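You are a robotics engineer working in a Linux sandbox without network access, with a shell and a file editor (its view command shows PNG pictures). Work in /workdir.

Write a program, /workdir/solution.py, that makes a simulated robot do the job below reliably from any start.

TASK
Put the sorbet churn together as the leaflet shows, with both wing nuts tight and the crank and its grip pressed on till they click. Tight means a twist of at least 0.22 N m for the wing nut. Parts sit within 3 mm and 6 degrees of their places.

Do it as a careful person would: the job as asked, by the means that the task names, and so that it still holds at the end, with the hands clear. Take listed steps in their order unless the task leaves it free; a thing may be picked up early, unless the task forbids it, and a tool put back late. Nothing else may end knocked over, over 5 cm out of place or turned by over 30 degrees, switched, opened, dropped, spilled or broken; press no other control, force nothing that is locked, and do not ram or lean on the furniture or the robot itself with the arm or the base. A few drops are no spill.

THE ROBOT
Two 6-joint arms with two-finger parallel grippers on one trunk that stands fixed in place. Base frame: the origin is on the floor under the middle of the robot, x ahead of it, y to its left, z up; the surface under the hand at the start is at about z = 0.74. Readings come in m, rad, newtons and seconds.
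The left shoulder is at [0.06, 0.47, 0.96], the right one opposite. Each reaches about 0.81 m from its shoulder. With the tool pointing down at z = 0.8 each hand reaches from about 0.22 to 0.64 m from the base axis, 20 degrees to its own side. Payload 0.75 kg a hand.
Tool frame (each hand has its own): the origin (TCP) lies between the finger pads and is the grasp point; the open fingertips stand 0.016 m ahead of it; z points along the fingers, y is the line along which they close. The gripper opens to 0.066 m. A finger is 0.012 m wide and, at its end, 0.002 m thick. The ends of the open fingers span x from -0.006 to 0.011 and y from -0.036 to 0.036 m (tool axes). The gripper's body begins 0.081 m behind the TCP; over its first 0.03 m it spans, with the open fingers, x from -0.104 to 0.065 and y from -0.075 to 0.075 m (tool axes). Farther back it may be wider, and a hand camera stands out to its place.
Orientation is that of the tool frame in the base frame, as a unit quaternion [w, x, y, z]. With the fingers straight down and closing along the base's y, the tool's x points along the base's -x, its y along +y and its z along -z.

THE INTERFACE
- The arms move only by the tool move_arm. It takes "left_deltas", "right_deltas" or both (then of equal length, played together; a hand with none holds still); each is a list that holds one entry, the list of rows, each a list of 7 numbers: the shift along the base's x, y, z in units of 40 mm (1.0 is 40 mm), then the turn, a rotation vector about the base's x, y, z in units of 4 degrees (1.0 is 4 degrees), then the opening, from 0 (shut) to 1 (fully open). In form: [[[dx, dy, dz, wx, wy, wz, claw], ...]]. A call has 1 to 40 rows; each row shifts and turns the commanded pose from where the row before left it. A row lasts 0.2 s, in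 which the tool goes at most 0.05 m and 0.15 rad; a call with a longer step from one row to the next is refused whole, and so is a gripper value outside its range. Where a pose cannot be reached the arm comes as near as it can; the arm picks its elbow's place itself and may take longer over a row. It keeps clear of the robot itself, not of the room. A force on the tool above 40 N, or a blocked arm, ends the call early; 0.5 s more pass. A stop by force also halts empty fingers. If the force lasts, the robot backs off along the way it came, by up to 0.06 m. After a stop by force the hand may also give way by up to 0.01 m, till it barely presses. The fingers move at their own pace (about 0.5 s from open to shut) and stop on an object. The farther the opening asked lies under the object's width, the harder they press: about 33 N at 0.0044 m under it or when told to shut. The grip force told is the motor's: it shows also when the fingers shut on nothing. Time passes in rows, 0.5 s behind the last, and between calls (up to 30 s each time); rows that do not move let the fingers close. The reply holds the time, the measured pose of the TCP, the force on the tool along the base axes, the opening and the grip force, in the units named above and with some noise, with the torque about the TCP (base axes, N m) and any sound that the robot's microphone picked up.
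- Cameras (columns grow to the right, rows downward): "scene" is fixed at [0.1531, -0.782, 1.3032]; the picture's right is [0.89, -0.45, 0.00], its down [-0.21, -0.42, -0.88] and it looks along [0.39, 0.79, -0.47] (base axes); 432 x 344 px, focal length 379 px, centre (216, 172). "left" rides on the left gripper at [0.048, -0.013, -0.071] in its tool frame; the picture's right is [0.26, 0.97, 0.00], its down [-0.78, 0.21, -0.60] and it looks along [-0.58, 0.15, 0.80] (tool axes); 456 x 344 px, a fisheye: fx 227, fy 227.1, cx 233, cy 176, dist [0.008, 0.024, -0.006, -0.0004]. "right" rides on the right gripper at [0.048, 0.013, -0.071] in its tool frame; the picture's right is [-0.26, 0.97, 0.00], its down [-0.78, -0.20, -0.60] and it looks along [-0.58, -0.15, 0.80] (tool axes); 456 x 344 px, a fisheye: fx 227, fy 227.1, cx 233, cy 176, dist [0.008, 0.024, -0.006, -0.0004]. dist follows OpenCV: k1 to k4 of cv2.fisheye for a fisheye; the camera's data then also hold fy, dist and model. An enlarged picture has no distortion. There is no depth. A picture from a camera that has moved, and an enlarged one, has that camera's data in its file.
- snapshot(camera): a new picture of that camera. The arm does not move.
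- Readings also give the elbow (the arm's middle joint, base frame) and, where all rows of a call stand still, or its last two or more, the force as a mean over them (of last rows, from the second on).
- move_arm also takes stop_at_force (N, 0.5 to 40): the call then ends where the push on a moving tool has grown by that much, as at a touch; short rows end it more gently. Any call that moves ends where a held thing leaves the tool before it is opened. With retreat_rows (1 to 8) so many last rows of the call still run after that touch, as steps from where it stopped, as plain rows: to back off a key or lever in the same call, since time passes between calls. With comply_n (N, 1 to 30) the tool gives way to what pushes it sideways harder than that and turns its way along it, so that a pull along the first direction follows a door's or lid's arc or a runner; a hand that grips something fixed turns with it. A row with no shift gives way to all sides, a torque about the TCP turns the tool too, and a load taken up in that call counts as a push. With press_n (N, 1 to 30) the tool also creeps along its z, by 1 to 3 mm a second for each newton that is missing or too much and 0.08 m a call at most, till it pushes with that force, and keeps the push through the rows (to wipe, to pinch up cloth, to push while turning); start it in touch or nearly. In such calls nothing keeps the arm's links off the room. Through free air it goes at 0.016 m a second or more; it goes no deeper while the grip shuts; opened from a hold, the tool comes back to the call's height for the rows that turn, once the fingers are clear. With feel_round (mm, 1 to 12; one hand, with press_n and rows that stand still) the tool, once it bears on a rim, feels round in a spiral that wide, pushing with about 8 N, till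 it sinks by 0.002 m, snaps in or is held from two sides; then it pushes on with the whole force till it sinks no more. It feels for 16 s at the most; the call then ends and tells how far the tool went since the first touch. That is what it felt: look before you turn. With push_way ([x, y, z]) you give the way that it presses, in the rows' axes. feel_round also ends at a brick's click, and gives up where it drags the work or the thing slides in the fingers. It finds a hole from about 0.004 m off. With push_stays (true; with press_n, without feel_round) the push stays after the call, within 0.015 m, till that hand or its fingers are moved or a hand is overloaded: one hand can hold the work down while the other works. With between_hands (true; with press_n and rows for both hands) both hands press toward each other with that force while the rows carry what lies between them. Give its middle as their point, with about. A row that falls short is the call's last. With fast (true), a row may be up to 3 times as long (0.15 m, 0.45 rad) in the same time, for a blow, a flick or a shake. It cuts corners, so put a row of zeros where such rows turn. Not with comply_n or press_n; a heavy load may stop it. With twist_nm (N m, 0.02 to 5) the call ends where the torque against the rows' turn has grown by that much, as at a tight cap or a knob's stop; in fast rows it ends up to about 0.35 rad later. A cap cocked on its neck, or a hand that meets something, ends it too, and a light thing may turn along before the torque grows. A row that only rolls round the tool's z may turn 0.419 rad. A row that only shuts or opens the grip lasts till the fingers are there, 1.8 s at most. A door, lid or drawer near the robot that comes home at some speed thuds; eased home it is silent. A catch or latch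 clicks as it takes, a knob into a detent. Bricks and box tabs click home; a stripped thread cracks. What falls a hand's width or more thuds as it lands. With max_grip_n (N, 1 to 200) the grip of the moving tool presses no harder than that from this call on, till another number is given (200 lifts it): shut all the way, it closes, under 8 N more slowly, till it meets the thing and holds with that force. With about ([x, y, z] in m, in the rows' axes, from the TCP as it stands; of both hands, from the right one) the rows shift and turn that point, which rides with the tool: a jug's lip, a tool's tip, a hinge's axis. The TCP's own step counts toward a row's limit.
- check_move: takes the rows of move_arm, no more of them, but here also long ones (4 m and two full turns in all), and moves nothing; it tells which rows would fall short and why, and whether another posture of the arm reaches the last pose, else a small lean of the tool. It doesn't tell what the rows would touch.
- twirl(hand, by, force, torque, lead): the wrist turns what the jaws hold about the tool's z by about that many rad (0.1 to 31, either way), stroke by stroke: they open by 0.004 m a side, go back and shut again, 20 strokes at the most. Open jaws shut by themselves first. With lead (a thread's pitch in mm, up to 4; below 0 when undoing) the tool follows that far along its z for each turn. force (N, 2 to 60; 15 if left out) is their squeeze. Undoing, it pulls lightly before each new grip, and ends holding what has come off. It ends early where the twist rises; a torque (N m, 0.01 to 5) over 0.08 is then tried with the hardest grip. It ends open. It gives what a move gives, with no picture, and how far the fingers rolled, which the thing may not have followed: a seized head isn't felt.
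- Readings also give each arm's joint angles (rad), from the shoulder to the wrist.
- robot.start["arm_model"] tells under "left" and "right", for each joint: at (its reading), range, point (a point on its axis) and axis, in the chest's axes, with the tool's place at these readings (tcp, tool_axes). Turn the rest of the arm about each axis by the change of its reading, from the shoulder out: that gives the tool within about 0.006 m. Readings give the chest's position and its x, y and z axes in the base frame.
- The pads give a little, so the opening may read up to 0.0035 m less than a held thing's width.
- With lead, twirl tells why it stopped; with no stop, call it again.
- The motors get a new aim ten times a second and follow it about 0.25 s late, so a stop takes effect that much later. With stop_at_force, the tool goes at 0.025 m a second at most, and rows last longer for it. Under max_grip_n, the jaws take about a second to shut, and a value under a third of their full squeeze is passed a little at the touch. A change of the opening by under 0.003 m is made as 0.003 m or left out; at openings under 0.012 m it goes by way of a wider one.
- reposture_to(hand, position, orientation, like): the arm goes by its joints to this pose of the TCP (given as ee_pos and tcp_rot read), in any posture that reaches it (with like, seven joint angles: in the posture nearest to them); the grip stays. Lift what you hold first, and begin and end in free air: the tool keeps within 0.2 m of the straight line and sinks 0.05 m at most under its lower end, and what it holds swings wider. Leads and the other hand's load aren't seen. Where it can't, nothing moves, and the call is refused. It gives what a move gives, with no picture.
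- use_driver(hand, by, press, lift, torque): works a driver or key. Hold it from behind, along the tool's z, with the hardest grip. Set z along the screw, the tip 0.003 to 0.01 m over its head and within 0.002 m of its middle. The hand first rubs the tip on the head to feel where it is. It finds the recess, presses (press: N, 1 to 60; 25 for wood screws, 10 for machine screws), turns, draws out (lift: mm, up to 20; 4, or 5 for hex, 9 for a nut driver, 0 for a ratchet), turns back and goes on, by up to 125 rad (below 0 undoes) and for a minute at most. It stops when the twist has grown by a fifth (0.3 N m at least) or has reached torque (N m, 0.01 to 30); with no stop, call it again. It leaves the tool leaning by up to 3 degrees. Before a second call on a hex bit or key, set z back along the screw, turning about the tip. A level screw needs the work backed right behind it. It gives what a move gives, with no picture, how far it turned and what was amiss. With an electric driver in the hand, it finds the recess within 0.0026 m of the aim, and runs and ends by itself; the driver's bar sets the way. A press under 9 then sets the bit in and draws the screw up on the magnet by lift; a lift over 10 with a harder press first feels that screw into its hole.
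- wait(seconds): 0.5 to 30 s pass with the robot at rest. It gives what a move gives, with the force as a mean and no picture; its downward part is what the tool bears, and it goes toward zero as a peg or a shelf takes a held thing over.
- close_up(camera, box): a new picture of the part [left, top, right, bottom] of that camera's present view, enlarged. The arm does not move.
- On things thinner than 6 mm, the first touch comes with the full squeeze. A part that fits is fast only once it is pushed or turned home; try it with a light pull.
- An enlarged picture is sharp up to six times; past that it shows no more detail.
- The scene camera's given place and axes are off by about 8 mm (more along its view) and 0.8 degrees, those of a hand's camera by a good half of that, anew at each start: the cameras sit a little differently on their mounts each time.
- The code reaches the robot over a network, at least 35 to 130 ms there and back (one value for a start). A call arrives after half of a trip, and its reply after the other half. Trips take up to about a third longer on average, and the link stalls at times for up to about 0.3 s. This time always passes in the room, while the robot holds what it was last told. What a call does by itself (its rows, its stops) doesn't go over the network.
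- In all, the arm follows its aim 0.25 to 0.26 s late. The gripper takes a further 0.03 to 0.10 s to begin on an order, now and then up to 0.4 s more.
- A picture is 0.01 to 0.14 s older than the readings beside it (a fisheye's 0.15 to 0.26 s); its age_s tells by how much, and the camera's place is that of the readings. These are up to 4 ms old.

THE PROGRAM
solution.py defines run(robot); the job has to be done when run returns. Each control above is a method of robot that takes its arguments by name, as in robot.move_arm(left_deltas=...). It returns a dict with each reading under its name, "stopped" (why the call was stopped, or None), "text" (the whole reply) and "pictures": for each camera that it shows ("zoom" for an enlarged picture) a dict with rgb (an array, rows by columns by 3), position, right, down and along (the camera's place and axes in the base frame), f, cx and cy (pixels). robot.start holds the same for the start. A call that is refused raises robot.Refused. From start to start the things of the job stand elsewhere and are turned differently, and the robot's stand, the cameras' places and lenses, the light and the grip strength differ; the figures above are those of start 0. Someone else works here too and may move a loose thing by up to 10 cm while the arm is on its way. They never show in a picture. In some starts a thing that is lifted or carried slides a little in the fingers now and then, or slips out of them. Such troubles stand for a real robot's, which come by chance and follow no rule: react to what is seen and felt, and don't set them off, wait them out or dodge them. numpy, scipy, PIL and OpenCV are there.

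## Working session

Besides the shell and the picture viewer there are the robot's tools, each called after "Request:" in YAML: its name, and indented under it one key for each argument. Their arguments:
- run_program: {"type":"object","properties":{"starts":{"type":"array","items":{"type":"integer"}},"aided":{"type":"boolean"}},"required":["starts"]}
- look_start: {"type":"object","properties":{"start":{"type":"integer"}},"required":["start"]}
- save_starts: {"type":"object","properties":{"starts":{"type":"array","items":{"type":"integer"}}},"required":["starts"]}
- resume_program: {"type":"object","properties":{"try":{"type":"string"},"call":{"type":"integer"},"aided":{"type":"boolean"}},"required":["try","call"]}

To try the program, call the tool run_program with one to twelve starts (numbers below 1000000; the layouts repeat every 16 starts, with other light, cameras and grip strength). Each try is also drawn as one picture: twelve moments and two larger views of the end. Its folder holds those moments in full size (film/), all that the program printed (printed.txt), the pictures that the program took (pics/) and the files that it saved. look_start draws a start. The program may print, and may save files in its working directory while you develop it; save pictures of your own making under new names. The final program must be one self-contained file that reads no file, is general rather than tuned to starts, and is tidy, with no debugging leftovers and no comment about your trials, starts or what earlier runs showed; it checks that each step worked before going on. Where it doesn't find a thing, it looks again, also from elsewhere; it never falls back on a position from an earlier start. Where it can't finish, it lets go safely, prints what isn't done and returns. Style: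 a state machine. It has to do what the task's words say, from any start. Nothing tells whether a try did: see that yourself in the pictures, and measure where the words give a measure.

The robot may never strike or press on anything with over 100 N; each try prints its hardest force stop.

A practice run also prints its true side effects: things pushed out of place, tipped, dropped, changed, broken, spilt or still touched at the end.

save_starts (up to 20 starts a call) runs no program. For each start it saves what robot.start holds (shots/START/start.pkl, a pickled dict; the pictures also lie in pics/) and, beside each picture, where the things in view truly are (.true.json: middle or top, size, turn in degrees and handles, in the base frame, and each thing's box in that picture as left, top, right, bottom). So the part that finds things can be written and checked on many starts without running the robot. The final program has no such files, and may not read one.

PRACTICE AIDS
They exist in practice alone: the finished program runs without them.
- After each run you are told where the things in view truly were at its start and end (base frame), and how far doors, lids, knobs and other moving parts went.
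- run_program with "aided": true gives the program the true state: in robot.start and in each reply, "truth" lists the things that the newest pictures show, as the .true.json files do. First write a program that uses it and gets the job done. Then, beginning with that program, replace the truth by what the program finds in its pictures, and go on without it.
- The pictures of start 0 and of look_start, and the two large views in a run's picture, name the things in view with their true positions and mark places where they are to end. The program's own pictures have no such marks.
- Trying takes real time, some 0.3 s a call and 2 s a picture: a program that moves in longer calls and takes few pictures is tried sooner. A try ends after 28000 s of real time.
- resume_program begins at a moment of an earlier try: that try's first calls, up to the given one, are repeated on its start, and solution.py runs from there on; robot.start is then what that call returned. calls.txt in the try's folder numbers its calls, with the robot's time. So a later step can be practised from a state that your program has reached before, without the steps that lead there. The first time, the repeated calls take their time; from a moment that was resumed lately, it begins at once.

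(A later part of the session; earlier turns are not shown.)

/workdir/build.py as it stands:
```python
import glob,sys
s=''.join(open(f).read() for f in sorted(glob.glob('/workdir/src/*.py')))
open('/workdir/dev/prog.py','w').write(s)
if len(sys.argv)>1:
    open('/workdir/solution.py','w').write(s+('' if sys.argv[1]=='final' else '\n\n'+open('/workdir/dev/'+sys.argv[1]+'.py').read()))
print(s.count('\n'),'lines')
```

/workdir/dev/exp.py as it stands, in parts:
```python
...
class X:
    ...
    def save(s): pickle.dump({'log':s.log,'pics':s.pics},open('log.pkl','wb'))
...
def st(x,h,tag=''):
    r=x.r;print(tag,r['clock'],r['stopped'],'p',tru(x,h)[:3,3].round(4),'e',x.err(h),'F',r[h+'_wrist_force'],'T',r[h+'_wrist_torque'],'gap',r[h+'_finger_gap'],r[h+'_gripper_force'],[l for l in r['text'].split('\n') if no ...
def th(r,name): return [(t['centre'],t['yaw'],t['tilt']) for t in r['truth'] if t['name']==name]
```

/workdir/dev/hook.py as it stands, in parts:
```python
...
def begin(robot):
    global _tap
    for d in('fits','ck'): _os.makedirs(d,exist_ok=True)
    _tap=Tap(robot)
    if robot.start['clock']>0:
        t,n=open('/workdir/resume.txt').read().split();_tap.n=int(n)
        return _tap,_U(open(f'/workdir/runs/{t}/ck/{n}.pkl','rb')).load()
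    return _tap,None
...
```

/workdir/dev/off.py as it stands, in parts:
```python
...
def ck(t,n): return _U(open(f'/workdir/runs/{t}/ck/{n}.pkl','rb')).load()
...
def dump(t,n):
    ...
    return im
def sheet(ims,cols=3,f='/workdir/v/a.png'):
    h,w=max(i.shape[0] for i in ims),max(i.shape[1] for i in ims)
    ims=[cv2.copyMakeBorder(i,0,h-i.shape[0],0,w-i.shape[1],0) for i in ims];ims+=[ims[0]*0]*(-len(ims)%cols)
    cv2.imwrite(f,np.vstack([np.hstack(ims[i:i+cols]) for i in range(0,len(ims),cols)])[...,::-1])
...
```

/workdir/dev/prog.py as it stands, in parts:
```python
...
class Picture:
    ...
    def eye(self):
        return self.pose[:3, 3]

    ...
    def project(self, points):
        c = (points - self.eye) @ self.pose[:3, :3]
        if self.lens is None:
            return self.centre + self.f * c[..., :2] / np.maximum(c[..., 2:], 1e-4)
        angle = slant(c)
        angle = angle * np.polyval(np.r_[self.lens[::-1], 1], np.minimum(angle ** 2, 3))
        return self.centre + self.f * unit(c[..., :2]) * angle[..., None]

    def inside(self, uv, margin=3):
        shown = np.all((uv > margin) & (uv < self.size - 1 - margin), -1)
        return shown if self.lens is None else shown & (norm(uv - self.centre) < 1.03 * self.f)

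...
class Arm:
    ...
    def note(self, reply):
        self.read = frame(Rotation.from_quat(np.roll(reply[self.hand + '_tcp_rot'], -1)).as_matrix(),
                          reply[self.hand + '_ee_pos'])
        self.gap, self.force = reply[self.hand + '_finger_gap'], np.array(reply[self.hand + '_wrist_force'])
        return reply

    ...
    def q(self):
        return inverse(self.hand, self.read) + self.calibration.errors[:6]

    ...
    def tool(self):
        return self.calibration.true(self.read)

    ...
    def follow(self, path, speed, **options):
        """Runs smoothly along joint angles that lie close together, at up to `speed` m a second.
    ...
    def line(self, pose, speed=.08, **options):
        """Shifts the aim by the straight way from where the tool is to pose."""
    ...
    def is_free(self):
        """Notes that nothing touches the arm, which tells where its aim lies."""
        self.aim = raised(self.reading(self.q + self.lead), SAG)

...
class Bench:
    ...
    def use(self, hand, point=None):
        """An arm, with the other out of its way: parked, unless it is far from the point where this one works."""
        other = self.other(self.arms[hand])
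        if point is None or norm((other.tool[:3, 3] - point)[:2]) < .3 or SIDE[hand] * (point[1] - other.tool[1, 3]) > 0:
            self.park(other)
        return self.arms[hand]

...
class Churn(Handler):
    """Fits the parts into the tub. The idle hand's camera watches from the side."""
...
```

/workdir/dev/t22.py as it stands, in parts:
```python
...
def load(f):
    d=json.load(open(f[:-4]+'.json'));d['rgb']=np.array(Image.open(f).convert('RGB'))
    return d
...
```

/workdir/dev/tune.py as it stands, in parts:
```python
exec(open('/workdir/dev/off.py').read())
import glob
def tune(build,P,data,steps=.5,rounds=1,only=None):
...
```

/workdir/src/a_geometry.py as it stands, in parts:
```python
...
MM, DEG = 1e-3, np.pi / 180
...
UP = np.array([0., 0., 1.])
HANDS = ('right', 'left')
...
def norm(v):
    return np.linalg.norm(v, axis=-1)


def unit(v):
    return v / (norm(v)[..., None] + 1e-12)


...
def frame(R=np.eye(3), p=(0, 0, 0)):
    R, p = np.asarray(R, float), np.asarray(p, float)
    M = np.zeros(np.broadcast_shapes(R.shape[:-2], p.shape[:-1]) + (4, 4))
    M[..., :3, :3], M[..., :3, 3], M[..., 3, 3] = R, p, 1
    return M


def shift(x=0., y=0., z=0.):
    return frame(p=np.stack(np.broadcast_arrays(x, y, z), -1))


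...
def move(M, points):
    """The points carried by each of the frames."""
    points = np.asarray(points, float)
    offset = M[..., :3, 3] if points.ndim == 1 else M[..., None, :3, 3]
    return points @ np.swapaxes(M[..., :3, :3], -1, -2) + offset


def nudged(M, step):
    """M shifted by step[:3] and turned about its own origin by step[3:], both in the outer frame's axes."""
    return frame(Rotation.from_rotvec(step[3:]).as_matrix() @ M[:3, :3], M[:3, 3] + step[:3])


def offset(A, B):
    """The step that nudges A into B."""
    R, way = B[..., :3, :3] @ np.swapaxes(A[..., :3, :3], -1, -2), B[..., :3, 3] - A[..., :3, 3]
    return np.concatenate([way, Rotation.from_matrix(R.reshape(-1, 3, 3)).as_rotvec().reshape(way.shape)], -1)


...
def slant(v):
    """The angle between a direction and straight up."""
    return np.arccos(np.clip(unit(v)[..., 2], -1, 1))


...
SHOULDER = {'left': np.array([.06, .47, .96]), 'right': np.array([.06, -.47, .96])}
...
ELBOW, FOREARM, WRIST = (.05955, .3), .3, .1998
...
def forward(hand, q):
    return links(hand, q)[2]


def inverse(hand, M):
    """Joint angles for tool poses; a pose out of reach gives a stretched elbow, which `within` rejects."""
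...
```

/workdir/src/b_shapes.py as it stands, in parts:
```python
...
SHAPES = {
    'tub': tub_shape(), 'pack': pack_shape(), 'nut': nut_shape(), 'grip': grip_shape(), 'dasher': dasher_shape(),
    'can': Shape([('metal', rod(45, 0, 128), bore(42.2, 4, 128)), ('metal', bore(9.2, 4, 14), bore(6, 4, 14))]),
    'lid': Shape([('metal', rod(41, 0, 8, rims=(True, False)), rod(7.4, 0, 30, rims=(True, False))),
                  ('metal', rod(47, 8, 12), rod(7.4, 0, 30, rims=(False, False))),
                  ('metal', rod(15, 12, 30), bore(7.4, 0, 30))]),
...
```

```bash
cd /workdir && cat > dev/t32.py <<'E'
exec(open('/workdir/dev/off.py').read())
import glob
def jac(hand,q):
    M=forward(hand,q);return np.array([offset(M,forward(hand,q+1e-6*e))/1e-6 for e in np.eye(6)]).T
rows=[]
for f in sorted(glob.glob('/workdir/runs/00[4568]*/log.pkl')):
    log=pickle.load(open(f,'rb'))['log'];last={}
    for name,kw,r,cmd in log:
        for h in HANDS:
            if h+'_deltas' in kw and h+'_ee_pos' in r:
                M=frame(Rotation.from_quat(np.roll(r[h+'_tcp_rot'],-1)).as_matrix(),r[h+'_ee_pos']);q=inverse(h,M)
                tau=jac(h,q).T@np.r_[r[h+'_wrist_force'],r[h+'_wrist_torque']]
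                reach = ELBOW[0] * np.cos(q[1]) + ELBOW[1] * np.sin(q[1]) + FOREARM * np.sin(q[1] + q[2])
                rows.append(np.r_[q,tau,reach,norm((M[:3,3]-SHOULDER[h])[:2]),r[h+'_wrist_force'],q-last.get(h,q)]);last[h]=q
R=np.array(rows);print(R.shape);np.save('/workdir/dev/fric.npy',R)
import matplotlib;matplotlib.use('Agg');import matplotlib.pyplot as P
fig,ax=P.subplots(2,3,figsize=(13,7))
for k,a in enumerate(ax.flat):
    x=R[:,12] if k<2 else np.sin(R[:,1]+R[:,2]) if k==2 else R[:,13]
    a.scatter(x,R[:,6+k],c=np.sign(R[:,17+k]),s=9,cmap='coolwarm');a.set_title(str(k))
P.savefig('/workdir/v/a.png',dpi=70)
E
python3 dev/t32.py
```

```text
(209, 23)Traceback (most recent call last):
  File "/workdir/dev/t32.py", line 16, in <module>
    import matplotlib;matplotlib.use('Agg');import matplotlib.pyplot as P
    ^^^^^^^^^^^^^^^^^
ModuleNotFoundError: No module named 'matplotlib'
```

```bash
cd /workdir && cat > dev/t33.py <<'E'
import numpy as np
np.set_printoptions(precision=2, suppress=True, linewidth=200)
R=np.load('/workdir/dev/fric.npy')
print('abs tau pct', np.percentile(abs(R[:,6:12]),[25,50,75,90,99],axis=0))
for lo in np.arange(.15,.65,.05):
    k=(R[:,12]>lo)&(R[:,12]<lo+.05)
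    if k.sum(): print(f'{lo:.2f} n{k.sum()} t2',np.percentile(R[k,7],[0,15,50,85,100]),'t3',np.percentile(R[k,8],[0,15,50,85,100]),'t5',np.percentile(R[k,10],[0,50,100]),'F',np.linalg.norm(R[k,14:17],axis=1).max().round(0))
# fit |tau2|
for j in (1,2):
    k=abs(R[:,17+j])>.03
    A=np.c_[np.ones(k.sum()),R[k,12],R[k,13],np.sin(R[k,1]+R[k,2])];s=np.sign(R[k,17+j])
    y=R[k,6+j]*s;print(j,np.percentile(y,[5,25,50,75,95]))
    g=y*np.sign(np.median(y))>0
    c=np.linalg.lstsq(A[g],y[g],rcond=None)[0];print(c,np.std(y[g]-A[g]@c))
E
python3 dev/t33.py
```

```text
abs tau pct [[0.09 0.2  2.08 0.06 1.21 0.01]
 [0.22 0.49 2.85 0.12 1.87 0.03]
 [0.71 1.16 3.66 0.24 2.58 0.06]
 [1.88 2.3  4.88 0.48 4.09 0.11]
 [3.54 4.42 8.47 1.06 6.03 0.67]]
0.15 n15 t2 [-0.48 -0.16 -0.02  0.21  0.25] t3 [-3.48 -2.86 -2.71 -2.32 -2.09] t5 [-1.9  -1.41 -0.79] F 11.0
0.20 n5 t2 [-0.84 -0.39 -0.06  0.17  0.44] t3 [-3.57 -3.22 -2.75  0.31  2.8 ] t5 [-1.79 -1.03  1.73] F 12.0
0.25 n6 t2 [-0.16  0.04  0.26  0.51  0.95] t3 [-4.1  -3.76 -3.37 -2.65 -2.33] t5 [-2.4  -2.14 -1.08] F 14.0
0.30 n52 t2 [-2.   -0.34  0.25  0.99  1.8 ] t3 [-3.95 -2.81 -1.02  1.52  2.76] t5 [-2.35 -0.74  1.71] F 14.0
0.35 n46 t2 [-0.47 -0.23  0.12  0.76  1.69] t3 [-4.45 -3.64 -3.12 -1.88  3.37] t5 [-3.28 -2.01  2.11] F 18.0
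0.40 n15 t2 [-0.77 -0.14  1.07  2.09  2.96] t3 [-5.27 -3.04  3.67  4.42  4.66] t5 [-3.74  2.35  4.19] F 24.0
0.45 n30 t2 [-1.41 -0.5   0.62  1.99  2.69] t3 [-5.55 -3.93  1.13  3.56  5.69] t5 [-4.39 -0.25  4.09] F 24.0
0.50 n31 t2 [-5.91 -2.44  0.63  2.63  5.81] t3 [-8.75 -6.44  2.58  5.45  6.91] t5 [-6.26  3.4   6.1 ] F 32.0
0.55 n7 t2 [-4.49 -3.56 -0.83  0.7   3.56] t3 [-8.06 -4.3  -2.11  2.5   5.82] t5 [-5.2  -0.87  5.08] F 28.0
1 [-1.26 -0.29  0.14  0.91  2.8 ]
[ 10.38   1.56   4.09 -12.21] 0.6792796108339462
2 [-6.96 -4.02 -3.37 -2.57 -1.19]
[-2.2  -7.03  0.5   1.24] 1.4112435653804958
```

```bash
cd /workdir && cat > dev/t34.py <<'E'
exec(open('/workdir/dev/off.py').read())
np.set_printoptions(precision=2, suppress=True, linewidth=200)
j=ck('027_start2',595);a=j.churn.arms['left'];print(a.q,a.force,a.lead/DEG, slant(-a.tool[:3,2])/DEG)
def jac(hand,q):
    M=forward(hand,q);return np.array([offset(M,forward(hand,q+1e-6*e))/1e-6 for e in np.eye(6)]).T
import glob
rows=[]
for f in sorted(glob.glob('/workdir/runs/00[4568]*/log.pkl')):
    log=pickle.load(open(f,'rb'))['log'];last={}
    for name,kw,r,cmd in log:
        for h in HANDS:
            if h+'_deltas' in kw and h+'_ee_pos' in r:
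                M=frame(Rotation.from_quat(np.roll(r[h+'_tcp_rot'],-1)).as_matrix(),r[h+'_ee_pos']);q=inverse(h,M)
                qc=inverse(h,cmd[h]);F=np.array(r[h+'_wrist_force']);u=unit((M[:3,3]-SHOULDER[h])*(1,1,0))
                rows.append((q[1],q[2],q[4],F@u,F[2],F@np.cross(UP,u),*(qc-q)[[1,2,4]]/DEG,np.array(r[h+'_wrist_torque'])@np.cross(UP,u),norm((M[:3,3]-SHOULDER[h])[:2]),M[2,3]))
R=np.array(rows);R=R[np.argsort(R[:,1])]
print('q2 q3 q5 | Fr Fz Ft | lead2 3 5 | T r z')
print(R[:28]);print(R[30::8])
E
python3 dev/t34.py
```

```text
[ 1.17  0.88  0.56 -0.29  1.37  0.63] [-10.2  22.7  -6.8] [ 0.14 -0.99  0.37 -0.15 -0.19  0.13] 25.691036509175678
q2 q3 q5 | Fr Fz Ft | lead2 3 5 | T r z
[[  0.83   0.28   1.77  -9.59  -2.     2.88  -7.25  14.36  -7.04  -0.23   0.57   1.11]
 [  0.82   0.35   1.5  -16.13  -5.8    3.23  -5.44  10.52  -6.35  -0.01   0.62   1.09]
 [  0.51   0.45   1.87 -19.12 -14.5   -0.3   -2.41   4.73  -2.56  -0.35   0.5    1.18]
 [  0.67   0.47   1.47 -20.35  -9.1    3.31  -4.3    8.35  -5.36  -0.36   0.6    1.14]
 [  0.74   0.48   1.7   13.18   6.9    4.12  -3.76   7.21  -4.27   0.3    0.57   1.09]
 [  0.88   0.5    1.56 -12.39  -2.1    4.67  -2.18   4.77  -1.82  -0.05   0.61   1.06]
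 [  0.69   0.51   1.8  -24.25 -11.5    2.19  -1.04   1.74  -1.54  -0.32   0.54   1.07]
 [  0.76   0.55   1.71 -20.82  -6.9   -5.25   0.39  -0.8    0.41  -0.23   0.57   1.06]
 [  0.66   0.56   1.7  -22.7   -9.9    6.36  -2.77   4.51  -3.1    0.16   0.55   1.14]
 [  0.87   0.57   1.57 -26.34  -6.     0.49  -2.79   4.92  -4.41  -0.29   0.59   0.95]
 [  0.8    0.59   1.69 -15.48  -3.7   -5.13  -0.94   0.55  -0.81  -0.09   0.57   1.05]
 [  0.63   0.6    1.77  14.29   9.    -2.56  -2.55   3.66  -2.65   0.27   0.54   1.09]
 [  0.68   0.61   1.32 -24.91  -9.6   -0.96  -2.82   5.32  -4.89  -0.17   0.63   1.07]
 [  0.61   0.64   1.91 -23.03 -11.5    1.24  -0.33   0.44  -0.57  -0.33   0.5    1.07]
 [  0.6    0.67   1.57 -20.85 -10.4   -5.15  -1.69   4.05  -2.31  -0.28   0.56   1.12]
 [  0.45   0.7    1.75 -18.61 -11.8    2.83  -0.16   0.87  -0.51  -0.29   0.5    1.15]
 [  0.61   0.7    1.34 -20.7   -8.3    0.86  -0.23   0.07  -0.05  -0.37   0.6    1.07]
 [  0.56   0.76   1.9  -22.11 -10.1   -0.97  -1.62   2.63  -2.68  -0.34   0.49   1.06]
 [  0.43   0.76   2.11  19.     8.4   -0.56  -1.61   1.28  -0.17  -0.19   0.42   1.12]
 [  0.4    0.77   2.12 -15.26 -11.5   -0.06  -0.12   0.98  -0.41  -0.34   0.42   1.13]
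 [  0.71   0.77   1.42  24.74   4.    -7.89  -2.63   2.45  -1.4    0.12   0.6    1.07]
 [  0.42   0.78   2.11  -1.    -7.2   -0.06  -1.42   0.48  -0.17  -0.33   0.42   1.12]
 [  0.4    0.78   2.11 -18.43 -13.4   -1.44  -0.08   0.38  -0.16  -0.32   0.42   1.13]
 [  0.4    0.78   2.11 -17.62 -10.2    1.91   0.11   0.13   0.02  -0.31   0.42   1.13]
 [  0.39   0.8    2.1  -19.01 -12.1    0.72   0.37  -0.99   0.48  -0.25   0.42   1.13]
 [  0.53   0.82   1.23   4.77  -3.3    0.53  -2.85   2.16  -2.5    0.04   0.6    1.11]
 [  0.86   0.84   1.3    5.52   4.3    0.17  -1.15   2.64  -3.09   0.34   0.59   0.87]
 [  0.86   0.84   1.29  12.3    5.3    0.66  -1.13   2.4   -2.55   0.77   0.59   0.87]]
[[  0.83   0.9    1.25   8.09   0.    -0.89  -1.55   3.06  -2.42  -0.11   0.59   0.87]
 [  0.35   1.07   1.9  -15.21  -8.    -6.08   0.35  -0.56   0.56  -0.13   0.44   1.16]
 [  0.37   1.11   1.7   -4.33   0.    -0.68  -0.93   0.9   -1.63   0.15   0.46   1.05]
 [  0.37   1.13   1.67   4.94  -0.8    0.02  -0.88  -0.58  -0.08   0.28   0.46   1.04]
 [  0.66   1.22   1.16 -24.42   4.7    4.62   0.17  -0.21  -2.34   0.59   0.54   0.87]
 [  0.1    1.24   1.99  15.46   8.7   -0.38  -0.77  -0.04   0.06   0.27   0.34   1.13]
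 [  0.26   1.27   0.94 -14.2   -5.5    0.11  -0.03  -0.15  -0.09  -0.38   0.56   1.09]
 [  0.03   1.3    1.99  13.     7.1   -0.63  -0.98   1.66  -1.47   0.34   0.32   1.13]
 [  0.04   1.31   1.98  12.96   7.    -0.01  -1.43   1.42  -0.99   0.29   0.33   1.13]
 [  0.03   1.32   1.98  14.53   8.    -0.35  -1.08   1.01  -1.03   0.28   0.32   1.13]
 [  0.3    1.36   1.01   0.95  -6.1   -1.36  -2.37   2.05  -3.21  -0.37   0.54   1.02]
 [ -0.02   1.62   1.3   11.17   2.2   -0.43  -1.03   0.94  -0.76  -0.36   0.4    1.06]
 [ -0.07   1.67   1.55   6.32   2.9   -0.68  -0.57   0.71  -0.91   0.35   0.34   1.05]
 [ -0.07   1.67   1.55   9.17   4.5    0.43  -0.59   0.93  -1.     0.34   0.34   1.05]
 [ -0.06   1.68   1.54  11.49   2.8    0.21  -0.85   0.9   -0.98   0.27   0.34   1.05]
 [ -0.06   1.68   1.54  10.08   3.9    0.03  -0.77   0.85  -0.74   0.3    0.34   1.05]
 [ -0.06   1.68   1.54  10.77   2.8    0.17  -0.79   0.79  -0.91   0.21   0.34   1.05]
 [ -0.07   1.7    1.52   2.28  -5.4   -0.06  -0.56  -0.45  -0.01  -0.32   0.34   1.04]
 [ -0.49   1.72   1.92   5.85   6.7    1.43  -0.55   1.25  -0.75   0.38   0.19   1.15]
 [  0.12   1.8    0.76  -9.05  -0.1   -1.48   0.18  -0.5   -0.49   0.17   0.51   1.03]
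 [  0.01   1.89   0.5    1.02   4.6   -0.45  -0.38   1.47  -2.65   0.19   0.5    1.04]
 [ -0.12   2.07   0.4   11.14   0.1    2.6   -0.63  -0.14  -1.59   0.15   0.47   1.06]
 [ -0.57   2.37   0.51   9.39   2.4    0.93  -0.03   0.1   -0.51   0.17   0.33   1.04]]
```

```bash
cd /workdir && cat > dev/t35.py <<'E'
exec(open('/workdir/dev/off.py').read())
np.set_printoptions(precision=2, suppress=True, linewidth=200)
def jac(hand,q):
    M=forward(hand,q);return np.array([offset(M,forward(hand,q+1e-6*e))/1e-6 for e in np.eye(6)]).T
import glob
D=[]
for f in sorted(glob.glob('/workdir/runs/00[4568]*/log.pkl')):
    log=pickle.load(open(f,'rb'))['log'];last={}
    for name,kw,r,cmd in log:
        for h in HANDS:
            if h+'_deltas' in kw and h+'_ee_pos' in r:
                M=frame(Rotation.from_quat(np.roll(r[h+'_tcp_rot'],-1)).as_matrix(),r[h+'_ee_pos']);q=inverse(h,M)
                dq=q-last.get(h,q);last[h]=q
                if abs(dq[1])>.03 and abs(dq[2])>.03: D.append((h,q,dq,np.r_[r[h+'_wrist_force'],r[h+'_wrist_torque']],jac(h,q)))
print(len(D))
def model(x,q,s,J):
    reach = ELBOW[0] * np.cos(q[1]) + ELBOW[1] * np.sin(q[1]) + FOREARM * np.sin(q[1] + q[2])
    tau=-s*np.array([x[0],x[1]+x[2]*reach,x[3]+x[4]*abs(np.sin(q[1]+q[2])),x[5],x[6],x[7]])
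    W=np.diag([1,1,1,x[9],x[9],x[9]]);Jw=W@J
    return W@np.linalg.solve(Jw@Jw.T+x[8]**2*np.eye(6),Jw@tau)
def res(x): return np.concatenate([(model(x,q,np.tanh(dq/.01),J)-w)*(1,1,1,10,10,10) for h,q,dq,w,J in D])
for x0 in ([.3,.3,5,.5,1,.1,.2,.1,.05,1],[.3,.3,5,.5,1,.1,.2,.1,.02,.1]):
    r=least_squares(res,x0,loss='soft_l1',f_scale=2);print(r.x.round(3),r.cost,np.median(abs(r.fun.reshape(-1,6)),0))
for h,q,dq,w,J in D[::4]: print(q[1:3],np.sign(dq[[1,2,4]]),w,model(r.x,q,np.tanh(dq/.01),J))
E
python3 dev/t35.py
```

```text
111
[ 0.14 -0.23  2.95  4.48  0.42  0.63 -0.24  0.03 -0.   -0.  ] 1677.60670739221 [2.28 2.29 1.8  0.98 1.06 0.47]
[ 0.13 -0.28  3.08  3.41  1.51  0.62 -0.25  0.03 -0.    0.  ] 1676.583795830413 [2.3  2.29 1.86 0.98 1.08 0.47]
[0.23 1.31] [ 1. -1.  1.] [-9.9  -3.5  -5.5   0.25 -0.24  0.04] [-11.9   -5.04  -3.62   0.08  -0.23   0.  ]
[0.4  1.23] [ 1. -1. -1.] [-9.1  -7.3  -2.6  -0.21  0.14  0.02] [-11.85  -9.42  -1.9    0.19  -0.13  -0.  ]
[-0.59  2.04] [-1.  1. -1.] [ 4.6   4.3   5.3  -0.14  0.31 -0.01] [ 5.64  6.21  7.18 -0.1   0.21 -0.02]
[0.32 1.45] [-1.  1. -1.] [14.4   8.6   0.5  -0.07  0.35  0.01] [12.96  8.12  0.72 -0.05  0.2  -0.03]
[-0.02  1.62] [-1.  1.  1.] [ 9.1   6.5   2.2   0.31 -0.22  0.  ] [ 8.97  5.84  4.13 -0.21  0.18  0.03]
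[-0.01  1.74] [-1.  1. -1.] [11.3  -8.1   3.8   0.28  0.22  0.  ] [ 9.79 -6.71  3.36  0.18  0.18 -0.02]
[0.61 0.64] [ 1. -1.  1.] [-16.7   15.9  -11.5   -0.31  -0.17  -0.06] [-9.97  8.39 -3.58 -0.16 -0.07 -0.01]
[-0.19  1.96] [-1.  1. -1.] [11.9  -3.    2.6   0.21  0.28 -0.01] [10.97 -2.23  3.23  0.11  0.22 -0.04]
[0.77 1.04] [-1.  1. -1.] [ 23.4  -21.6    1.1    0.07   0.02  -0.12] [11.47 -8.71 -2.57  0.13  0.15  0.01]
[0.7  1.15] [ 1. -1.  1.] [-19.1   21.     5.4   -0.03   0.93  -0.6 ] [-11.02   8.72   2.48  -0.19  -0.11  -0.02]
[-0.12  2.1 ] [-1.  1. -1.] [ 4.4   9.8  -0.1  -0.14  0.09 -0.31] [ 9.56 12.14  1.61  0.    0.11 -0.16]
[0.88 0.5 ] [ 1. -1.  1.] [-13.1   -1.9   -2.1   -0.14  -0.13  -0.25] [-9.89 -4.92 -2.38 -0.02  0.08 -0.21]
[-0.49  1.72] [-1.  1. -1.] [ 6.    0.5   6.7  -0.04  0.39 -0.02] [ 8.13 -2.67 12.75 -0.01  0.23  0.04]
[-0.56  2.36] [-1.  1. -1.] [ 7.2  -5.    4.6   0.25  0.22 -0.13] [ 8.92 -6.83  4.09  0.18  0.1  -0.11]
[-0.27  1.82] [-1.  1. -1.] [12.5   0.2   5.3   0.15  0.23 -0.16] [10.71 -2.76  5.57  0.19  0.12 -0.16]
[-0.49  1.71] [-1.  1. -1.] [6.4  1.6  8.5  0.05 0.31 0.02] [ 8.15  2.66 12.77  0.01  0.23 -0.04]
[0.17 1.3 ] [ 1. -1.  1.] [  0.5  -14.1   -7.6    0.15   0.12   0.21] [ -2.84 -12.12  -6.63   0.09  -0.1    0.26]
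[0.8  0.59] [ 1. -1.  1.] [  0.4  -16.3   -3.7    0.13   0.13   0.17] [ -2.8  -11.53  -2.48  -0.03  -0.01   0.23]
[0.03 1.32] [-1.  1. -1.] [14.6  -0.7   7.6   0.13  0.3   0.02] [13.26  0.05  8.6   0.08  0.26 -0.04]
[-0.27  1.96] [-1.  1. -1.] [ 5.2  -9.5   3.6   0.36  0.08  0.02] [ 7.01 -9.92  4.15  0.2   0.06  0.01]
[0.6  0.67] [ 1. -1.  1.] [-19.5    9.   -10.4   -0.25  -0.16   0.15] [-9.61  6.9  -3.71 -0.16  0.09  0.19]
[0.03 1.3 ] [-1.  1. -1.] [12.9   0.5   8.6  -0.14  0.33 -0.01] [13.37 -0.04  8.91 -0.08  0.26  0.03]
[0.01 1.64] [-1.  1. -1.] [ 6.3  13.2   3.2  -0.11  0.26 -0.26] [ 9.39 11.54  4.44 -0.01  0.18 -0.16]
[0.53 0.82] [-1.  1. -1.] [ 2.5   4.1  -3.3   0.06  0.15  0.04] [ 8.43 11.19  3.41 -0.02  0.18 -0.13]
[0.04 1.31] [-1.  1. -1.] [12.9  -1.7   6.1   0.12  0.28  0.01] [13.1   0.04  8.69  0.08  0.27 -0.03]
[0.6  1.02] [ 1. -1.  1.] [-0.9  19.5  -4.2  -0.19  0.15 -0.26] [-4.82 12.88 -2.83 -0.   -0.03 -0.28]
[0.47 1.17] [-1.  1. -1.] [  6.8  -16.9    2.7    0.14   0.22   0.27] [  8.77 -12.13   2.35  -0.03   0.17   0.24]
[-0.48  1.7 ] [-1.  1. -1.] [ 7.   -0.1   7.9   0.06  0.18  0.01] [ 8.13  2.75 12.86  0.01  0.23 -0.04]
```

```bash
cd /workdir && cat >> dev/t35.py <<'E'
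print('----')
def model(x,q,s,h,mode):
    reach = ELBOW[0] * np.cos(q[1]) + ELBOW[1] * np.sin(q[1]) + FOREARM * np.sin(q[1] + q[2])
    tau=-s*np.array([x[0],x[1]+x[2]*reach,x[3]+x[4]*abs(np.sin(q[1]+q[2])),x[6],x[7],0])
    P=lambda q:(forward(h,q)@shift(z=-WRIST*(mode==0)))[:3,3]
    J=np.array([(P(q+1e-6*e)-P(q))/1e-6 for e in np.eye(6)]).T
    if mode==1: J[:,3:]=0
    return np.linalg.solve(J@J.T+x[5]**2*np.eye(3),J@tau)
for mode in (0,1,2):
    def res(x): return np.concatenate([(model(x,q,np.tanh(dq/.01),h,mode)-w[:3]) for h,q,dq,w,J in D])
    r=least_squares(res,[.3,.3,5,.5,1,.05,.1,.1],loss='soft_l1',f_scale=2);print(mode,r.x.round(3),r.cost,np.median(abs(r.fun.reshape(-1,3)),0))
    if mode==0:
        for h,q,dq,w,J in D[::6]: print(q[1:3],np.sign(dq[[1,2,4]]),w[:3],model(r.x,q,np.tanh(dq/.01),h,mode))
E
python3 dev/t35.py | sed -n '/----/,$p'
```

```text
Still running in the background as job /tmp/bash_jobs.1000/8032c1b670d7 (pid 5248).
```

```bash
kill -- -$(cat /tmp/bash_jobs.1000/8032c1b670d7/pid); cd /workdir && python3 - <<'E'
s=open('dev/t35.py').read()
a=s.index('def model(');b=s.index("print('----')")
s=s[:a]+'''
Js={}
for i,(h,q,dq,w,J) in enumerate(D):
    for mode in (0,1,2):
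        P=lambda q:(forward(h,q)@shift(z=-WRIST*(mode==0)))[:3,3]
        K=np.array([(P(q+1e-6*e)-P(q))/1e-6 for e in np.eye(6)]).T
        if mode==1: K[:,3:]=0
        Js.setdefault(mode,[]).append(K)
Q=np.array([d[1] for d in D]);S=np.tanh(np.array([d[2] for d in D])/.01);Wr=np.array([d[3][:3] for d in D])
reach = ELBOW[0] * np.cos(Q[:,1]) + ELBOW[1] * np.sin(Q[:,1]) + FOREARM * np.sin(Q[:,1] + Q[:,2])
def model(x,J):
    o=np.ones(len(Q));tau=-S*np.c_[x[0]*o,x[1]+x[2]*reach,x[3]+x[4]*abs(np.sin(Q[:,1]+Q[:,2])),x[6]*o,x[7]*o,0*o]
    return np.linalg.solve(J@J.transpose(0,2,1)+x[5]**2*np.eye(3),J@tau[...,None])[...,0]
for mode in (0,1,2):
    J=np.array(Js[mode])
    r=least_squares(lambda x:(model(x,J)-Wr).ravel(),[.3,.3,5,.5,1,.05,.1,.1],loss='soft_l1',f_scale=2,max_nfev=100);print(mode,r.x.round(3),r.cost,np.median(abs(r.fun.reshape(-1,3)),0))
    if mode==0: print(np.c_[Q[:,1:3],S[:,1:3],Wr,model(r.x,J)][::6])
'''
open('dev/t35.py','w').write(s)
E
timeout 100 python3 dev/t35.py
```

```text
111
0 [ 0.09  0.21  5.2   5.71 -4.09  0.06 -0.05  0.1 ] 618.8580516677471 [1.04 0.86 0.92]
[[  0.23   1.31   1.    -1.    -9.9   -3.5   -5.5  -13.54  -5.63  -4.78]
 [  0.2    1.39  -1.     1.     9.1   11.6    3.9    8.34  11.44   4.  ]
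 [  0.32   1.45  -1.     1.    14.4    8.6    0.5   12.79   7.77   1.74]
 [  0.23   1.23   1.    -1.   -12.4    8.9   -8.   -12.32   8.59  -5.82]
 [  0.61   0.64   1.    -1.   -16.7   15.9  -11.5  -16.42  14.43  -9.15]
 [ -0.49   1.71  -1.     1.     8.3   -0.8    6.8    6.92   0.79   8.46]
 [  0.7    1.15   1.    -1.   -19.1   21.     5.4  -14.23  12.87   1.09]
 [  0.06   1.85  -1.     1.    11.4    4.6   -0.9   11.63   4.76   1.4 ]
 [ -0.49   1.72  -1.     1.     6.     0.5    6.7    6.9   -0.75   8.41]
 [ -0.77   2.63  -1.     1.     0.8   -6.7    3.7    1.87  -6.73   3.85]
 [ -0.49   1.71  -1.     1.     6.4    1.6    8.5    6.91   0.74   8.41]
 [ -0.57   2.37  -1.     1.     5.     8.     2.4    5.43   5.77   3.69]
 [  0.03   1.32  -1.     1.    14.6   -0.7    7.6   12.71  -0.71   7.55]
 [  0.45   0.7    1.    -1.    -4.4   18.3  -11.8   -4.87  19.84 -12.19]
 [  0.03   1.3   -1.     1.    12.9    0.5    8.6   12.78   0.75   7.87]
 [  0.76   0.55   1.    -1.    -3.4  -21.2   -6.9   -3.63 -21.91  -6.26]
 [  0.04   1.31  -1.     1.    12.9   -1.7    6.1   12.81  -0.75   7.69]
 [  0.3    1.53   1.    -1.   -13.1   -0.8   -2.4  -14.64  -0.81  -1.19]
 [ -0.48   1.7   -1.     1.     7.    -0.1    7.9    6.93   0.82   8.56]]
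1 [ 0.07 -0.86  2.92  7.79 -3.63  0.11  0.1   0.1 ] 1161.5145392736918 [2.12 1.51 2.08]
2 [ 0.12 -1.18  4.98  2.4   2.79  0.    0.35 -0.63] 1364.7463724962552 [2.44 2.14 2.21]
```

```bash
cd /workdir && cat > dev/e4.py <<'E'
exec(open('/workdir/dev/hook.py').read())
def run(robot):
    robot,job=begin(robot)
    b=Churn(robot);a=b.arms['left'];rng=np.random.default_rng(1)
    for q2,q3 in ((.80,.56),(.72,.75),(.62,.95)):
        q=np.array([.3,q2,q3,-.29,1.37,.63]);a.follow(np.linspace(a.q,q,40),.15);a.is_free();home=forward('left',q)
        u=unit((home[:3,3]-SHOULDER['left'])*(1,1,0))
        for speed in (.08,.02):
            stops=[];peak=0
            for k in range(16):
                d=(u*rng.uniform(-5,5)+UP*rng.uniform(-8,8))*MM
                try: a.line(nudged(home,np.r_[d,0,0,0]),speed);peak=max(peak,norm(a.force))
                except Trouble as t: stops.append((k,str(t)[-20:]));a.follow(np.linspace(a.q,q,10),.05);a.is_free()
            print(q3,home[:3,3],speed,len(stops),round(peak))
E
python3 build.py e4
```

```text
1882 lines
```

Request:
run_program:
  starts: [2]
  aided: true

```text
start 2: the program ran to its end; ended at 109 s after 99 calls; force stops 0; side effects: none; picture: runs/028_start2/film.png
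truly, at the start (base frame, m): churn tub middle [0.518, 0.066, 0.839], turned -89.0 degrees; churn can middle [0.293, -0.095, 0.804], turned -162.0 degrees; cold pack middle [0.462, -0.13, 0.814], turned 93.0 degrees; cold pack middle [0.297, 0.035, 0.814], turned -94.0 degrees; cold pack middle [0.299, -0.192, 0.814], turned -5.0 degrees; cold pack middle [0.325, 0.171, 0.814], turned 135.0 degrees; dasher middle [0.511, 0.398, 0.747], turned -78.0 degrees; can lid middle [0.563, -0.179, 0.755], turned -173.0 degrees; churn bridge middle [0.482, 0.287, 0.749], turned -177.0 degrees; brass bush middle [0.361, -0.305, 0.751], turned -2.0 degrees; wing nut middle [0.487, -0.384, 0.751], turned -166.0 degrees; wing nut middle [0.551, -0.277, 0.751], turned 4.0 degrees; crank middle [0.477, -0.333, 0.751], turned 179.0 degrees; crank grip middle [0.618, -0.351, 0.754], turned -83.0 degrees
truly, at the end (base frame, m): churn tub middle [0.518, 0.066, 0.839], turned -89.0 degrees; churn can middle [0.293, -0.095, 0.804], turned -162.0 degrees; cold pack middle [0.462, -0.13, 0.814], turned 93.0 degrees; cold pack middle [0.297, 0.035, 0.814], turned -94.0 degrees; cold pack middle [0.299, -0.192, 0.814], turned -5.0 degrees; cold pack middle [0.325, 0.171, 0.814], turned 135.0 degrees; dasher middle [0.511, 0.398, 0.747], turned -78.0 degrees; can lid middle [0.563, -0.179, 0.755], turned -173.0 degrees; churn bridge middle [0.482, 0.287, 0.749], turned -177.0 degrees; brass bush middle [0.361, -0.305, 0.751], turned -2.0 degrees; wing nut middle [0.487, -0.384, 0.751], turned -166.0 degrees; wing nut middle [0.551, -0.277, 0.751], turned 4.0 degrees; crank middle [0.477, -0.333, 0.751], turned 179.0 degrees; crank grip middle [0.618, -0.351, 0.754], turned -83.0 degrees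; green napkin middle [0.735, 0.364, 0.761], its own corners [[0.698, 0.375, 0.741], [0.634, 0.303, 0.741], [0.805, 0.214, 0.741], [0.809, 0.458, 0.741]], 33% lying open
0.56 [0.7 0.3 1. ] 0.08 0 31
0.56 [0.7 0.3 1. ] 0.02 0 31
0.75 [0.6 0.3 1. ] 0.08 0 29
0.75 [0.6 0.3 1. ] 0.02 0 30
0.95 [0.6 0.4 1. ] 0.08 0 25
0.95 [0.6 0.4 1. ] 0.02 0 25
```

```bash
cd /workdir && python3 -c "
import cv2,glob
for f in sorted(glob.glob('runs/027_start2/film/*')): print(f,cv2.imread(f).shape)
"; grep -A3 '^#590' runs/027_start2/log.txt | cut -c1-250; grep -A1 '^#595' runs/027_start2/log.txt | cut -c380-900; grep '^#' runs/028_start2/log.txt | head -12 | cut -c1-150
```

```text
runs/027_start2/film/00_713s.png (400, 640, 3)
runs/027_start2/film/01_713s.png (400, 640, 3)
runs/027_start2/film/02_713s.png (400, 640, 3)
runs/027_start2/film/03_757s.png (400, 640, 3)
runs/027_start2/film/04_757s.png (400, 640, 3)
runs/027_start2/film/05_757s.png (400, 640, 3)
runs/027_start2/film/06_757s.png (400, 640, 3)
runs/027_start2/film/07_757s.png (400, 640, 3)
runs/027_start2/film/08_757s.png (400, 640, 3)
runs/027_start2/film/09_784s.png (400, 640, 3)
runs/027_start2/film/10_784s.png (400, 640, 3)
runs/027_start2/film/11_784s.png (400, 640, 3)
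#590 t779 move l  n38 d[-141.6 -373.   165.6] p[362.7 -88.4 988.3] F[-9.7, 22.5, -8.8] gap35.5  
  fit8 #592 whole q0.51 n452 d[-1.4 -4.4 -0.6  0.2  0.2  0.2] sd[0.3 0.5 0.3 0.1 0.1 0.1] at[ 375.5 -101.1  739.1] y148.8
  fit9 #594 whole q0.60 n143 d[-1.6 -0.2  0.7  0.2  0.2  0.3] sd[0.7 0.5 0.3 0.3 0.3 0.2] at[375.3 -96.9 740.5] y148.9
  fit10 #594 bridge q0.57 n661 d[ 1.5  0.  -2.9 -0.6  1.5 -0.1] sd[0.2 0.3 0.2 0.3 0.2 0.2] at[379.  -97.1 963.5] y148.7
gs are from after the stop); the commanded pose is now the measured one']

#1 t4 move l  n17 d[348.8 215.7  -0.3] p[ 678.4  338.4 1002.8] F[-22.5, 6.6, -5.5] gap66.0  
#2 t5 move l  n2 d[-3.2 -3.5 17.9] p[ 676.8  334.4 1021. ] F[-22.6, 7.1, -6.4] gap66.0  
#3 t6 move l  n1 d[-5.2  7.1 17.2] p[ 673.   339.9 1022.6] F[27.4, -8.9, 6.2] gap66.0  
#4 t7 move l  n1 d[  2.6  -4.2 -21.8] p[ 673.6  339.  1009.6] F[-0.1, -0.2, -0.6] gap66.0  
#5 t8 move l  n1 d[  8.5  -1.4 -15.6] p[680.7 338.5 999.9] F[-23.1, 7.4, -6.5] gap66.0  
#6 t8 move l  n1 d[-5.2 -1.1 23.3] p[ 677.7  337.2 1008.9] F[26.8, -8.7, 5.7] gap66.0  
#7 t9 move l  n1 d[  3.8   1.8 -11.3] p[ 679.4  336.7 1013.6] F[-21.0, 6.2, -6.5] gap66.0  
#8 t10 move l  n1 d[-5.8  1.5 18.3] p[ 677.6  338.  1014.8] F[17.5, -5.3, 0.3] gap66.0  
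#9 t11 move l  n1 d[-2.8  0.6 -1.2] p[ 673.5  338.7 1014.7] F[28.2, -8.4, 6.9] gap66.0  
#10 t12 move l  n1 d[  1.1  -1.8 -16.3] p[ 672.8  339.1 1013.8] F[-21.2, 6.5, -5.8] gap66.0  
#11 t12 move l  n1 d[ 0.7 -1.3 -6.2] p[ 674.2  337.8 1007.6] F[8.1, -1.6, 5.1] gap66.0  
#12 t13 move l  n1 d[5.5 1.  4.6] p[ 678.8  337.1 1011.9] F[-22.7, 6.7, -6.7] gap66.0  
```

View /workdir/runs/027_start2/film.png

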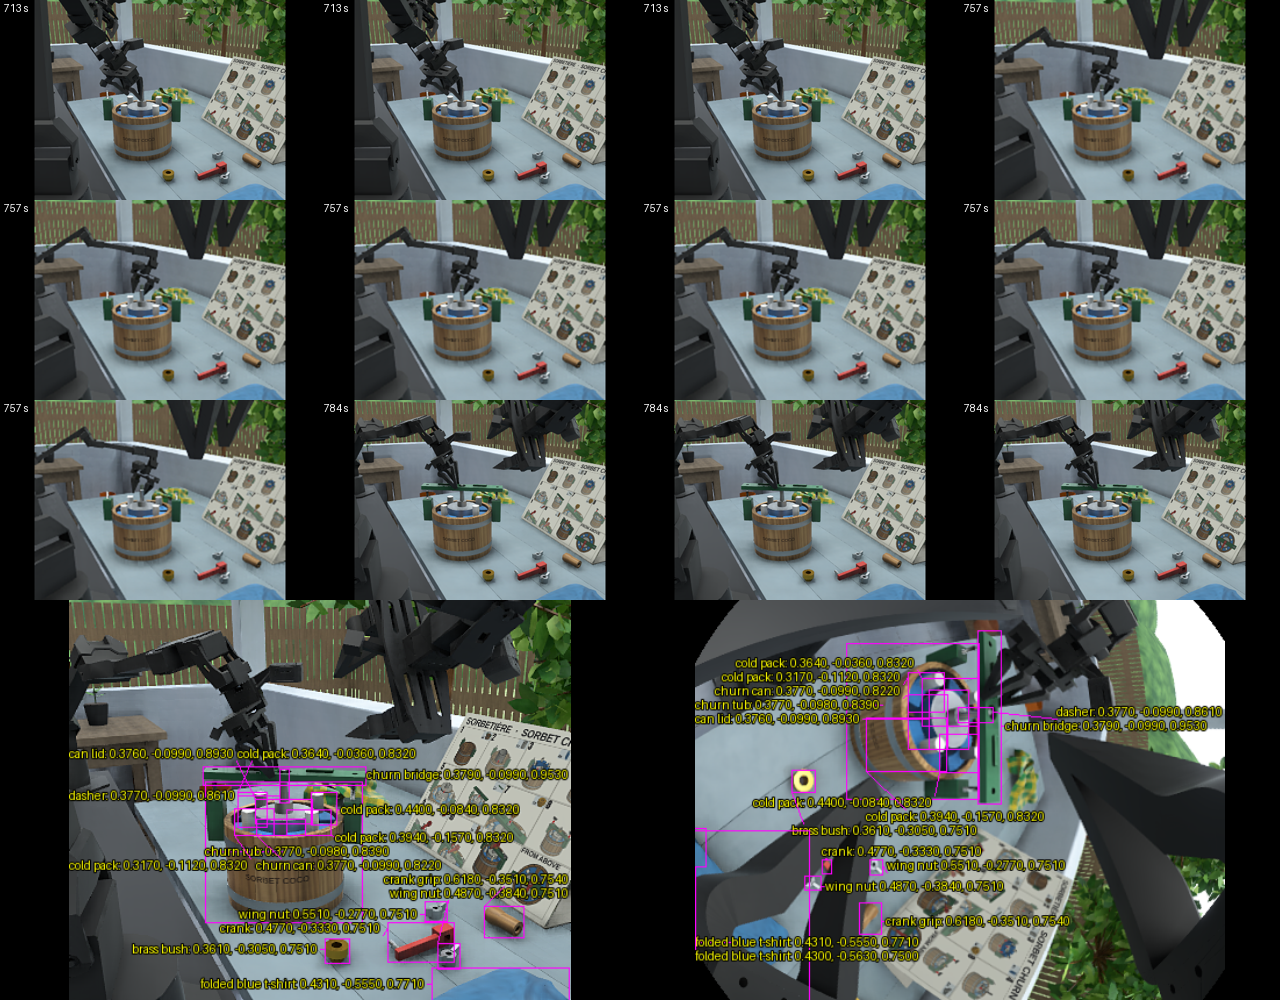

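```bash
cd /workdir && cat dev/tune.py dev/t30.py; for r in runs/0[12]*; do echo $r $(ls $r/fits 2>/dev/null | grep jpg | sed 's/^[0-9]*_//; s/.jpg//' | sort | uniq -c | awk '{printf "%s:%s ",$2,$1}'); done
```

```text
exec(open('/workdir/dev/off.py').read())
import glob
def tune(build,P,data,steps=.5,rounds=1,only=None):
    def score(P):
        s=build(**P);return np.mean([Fit(s,g,doubt(g,(2,2,2,.5,.5,1)),pp,o,coarse=.5*MM).quality for g,pp,o in data])
    for r in range(rounds):
        s=build(**P)
        data[:]=[(Fit(s,g,doubt(g,(3,3,3,1,1,2)),pp,o).pose,pp,o) for g,pp,o in data]
        for k in only or P:
            st=steps.get(k,.5) if isinstance(steps,dict) else steps
            v=[score({**P,k:P[k]+d*st}) for d in(-2,-1,0,1,2)];c=np.polyfit([-2,-1,0,1,2],v,2)
            d=np.clip(-c[1]/2/c[0],-2,2) if c[0]<0 else (np.argmax(v)-2)
            print(k,P[k],'->',round(P[k]+d*st,2),(np.array(v)*1000).round().tolist(),flush=True);P[k]=round(P[k]+d*st,2)
    return P
def dumps(runs,name,least=.3):
    for run in runs:
        for f in sorted(glob.glob(f'/workdir/runs/{run}/fits/*_{name}.jpg')):
            n=int(os.path.basename(f)[:3])
            if os.path.exists(f'/workdir/runs/{run}/fits/{n:03d}.pkl'): yield run,n,dump(run,n)
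exec(open('/workdir/dev/tune.py').read())
def dasher(rf=4.5,zf=8,r=6.85,zs=180.5,sq=4.25,top=197.5,bi=29.5,bo=39.8,bt=6,b0=13.5,b1=104,ct=4,ch=5.7,c0=21.5,c1=60,c2=98.4):
    return Shape([('metal', rod(rf, 0, zf)), ('metal', rod(r, zf, zs)), ('metal', box(both(sq), both(sq), (zs, top)))]
                 + [('pale', box((k * bi, k * bo), both(bt), (b0, b1))) for k in both(1)]
                 + [('pale', box(both(bi), both(ct), (z - ch, z + ch))) for z in (c0,c1,c2)])
def lid(rp=41,zp=8,ro=47,zt=12,rh=15,top=30,ri=7.4):
    return Shape([('metal', rod(rp, 0, zp, rims=(True, False)), rod(ri, 0, top, rims=(True, False))),
                  ('metal', rod(ro, zp, zt), rod(ri, 0, top, rims=(False, False))),
                  ('metal', rod(rh, zt, top), bore(ri, 0, top))])
import inspect
def go(build,name,runs,least,most=10,rounds=2,only=None,steps=.5):
    P={k:v.default for k,v in inspect.signature(build).parameters.items()};data=[];s=build()
    for run,n,(nm,g,cov,pose,pics,oth) in dumps(runs,name):
        for p in pics: p.slack=doubt(p.pose,(1,1,1,.2,.2,.2))
        f=Fit(s,pose,doubt(pose,(1,1,1,1,1,1)),pics,oth,coarse=.5*MM)
        if f.quality>least and f.count>200 and all(norm((pose-d[0])[:3,3])>1e-3 or norm(pics[0].eye-d[1][0].eye)>.02 for d in data): data.append((pose,pics,oth))
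    data=data[-most:];print(len(data),'views')
    P=tune(build,P,data,steps,rounds,only);print(P)
    sheet([draw(d[1][-1],[(build(**P),d[0])],1,d[2]) for d in data[:8]],4)
if __name__=='__main__':
    runs=['013_start0','013_start2','019_start2','020_start2','021_start2','023_start2']
    if sys.argv[1]=='dasher': go(dasher,'dasher',runs,.33,only='r sq top zs bi bo bt b0 b1 ct ch c0 c1 c2'.split())
    else: go(lid,'lid',runs,.45,only='rp zp ro rh top ri'.split())
runs/010_start0 bridge:2 bush:1 can:1 crank:4 dasher:1 grip:2 lid:1 nut:2 pack:5 tub:30
runs/010_start5 bridge:3 bush:2 can:1 crank:9 dasher:1 grip:3 lid:1 nut:1 pack:4 tub:30
runs/011_start0 bridge:2 bush:1 can:6 crank:6 dasher:1 grip:4 lid:5 nut:2 pack:13 tub:36
runs/012_start0 bridge:4 bush:4 can:8 crank:6 dasher:2 grip:3 lid:2 nut:8 pack:28 tub:30
runs/012_start2 bridge:4 bush:4 can:8 crank:6 dasher:2 grip:3 lid:2 nut:8 pack:25 tub:30
runs/013_start0 bridge:4 bush:4 can:8 crank:6 dasher:2 grip:3 lid:6 nut:8 pack:36 tub:37
runs/013_start2 bridge:4 bush:4 can:13 crank:6 dasher:2 grip:3 lid:2 nut:8 pack:50 tub:58
runs/014_start0
runs/014_start2
runs/015_start0
runs/015_start2
runs/016_start2 can:4 tub:6
runs/017_start2 can:5 pack:15 tub:24
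runs/018_start2 pack:2
runs/019_start2 dasher:3 pack:11 tub:16
runs/020_start2 dasher:1
runs/021_start2 dasher:4
runs/022_start2
runs/023_start2 dasher:57 lid:6 tub:8
runs/024_start2
runs/025_start2 dasher:2 lid:4 whole:6
runs/026_start2 bridge:6
runs/027_start2 bridge:8 whole:2
runs/028_start2
```

```bash
cd /workdir && cat > dev/t36.py <<'E'
exec(open('/workdir/dev/tune.py').read())
ims=[]
for run,n in (('027_start2',10),('027_start2',5),('027_start2',7),('027_start2',1)):
    try: name,g,cov,pose,pics,oth=dump(run,n)
    except Exception as e: print(e);continue
    for p in pics:
        uv=p.project(move(pose,SHAPES[name].points));uv=uv[p.inside(uv)];lo=np.maximum(uv.min(0)-8,0).astype(int);hi=(uv.max(0)+8).astype(int)
        im=p.rgb[lo[1]:hi[1],lo[0]:hi[0]]
        if im.shape[0]>im.shape[1]: im=np.rot90(im)
        s=min(1100/im.shape[1],330/im.shape[0]);ims.append(cv2.resize(np.uint8(255*(im/255)**.6),None,fx=s,fy=s,interpolation=cv2.INTER_CUBIC));print(run,n,name,p.f)
sheet(ims[:3],1)
E
python3 dev/t36.py
```

```text
027_start2 10 bridge 431.1
027_start2 10 bridge 227.0
027_start2 5 bridge 227.0
027_start2 5 bridge 227.0
027_start2 5 bridge 227.0
027_start2 7 bridge 227.0
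027_start2 1 bridge 349.1
```

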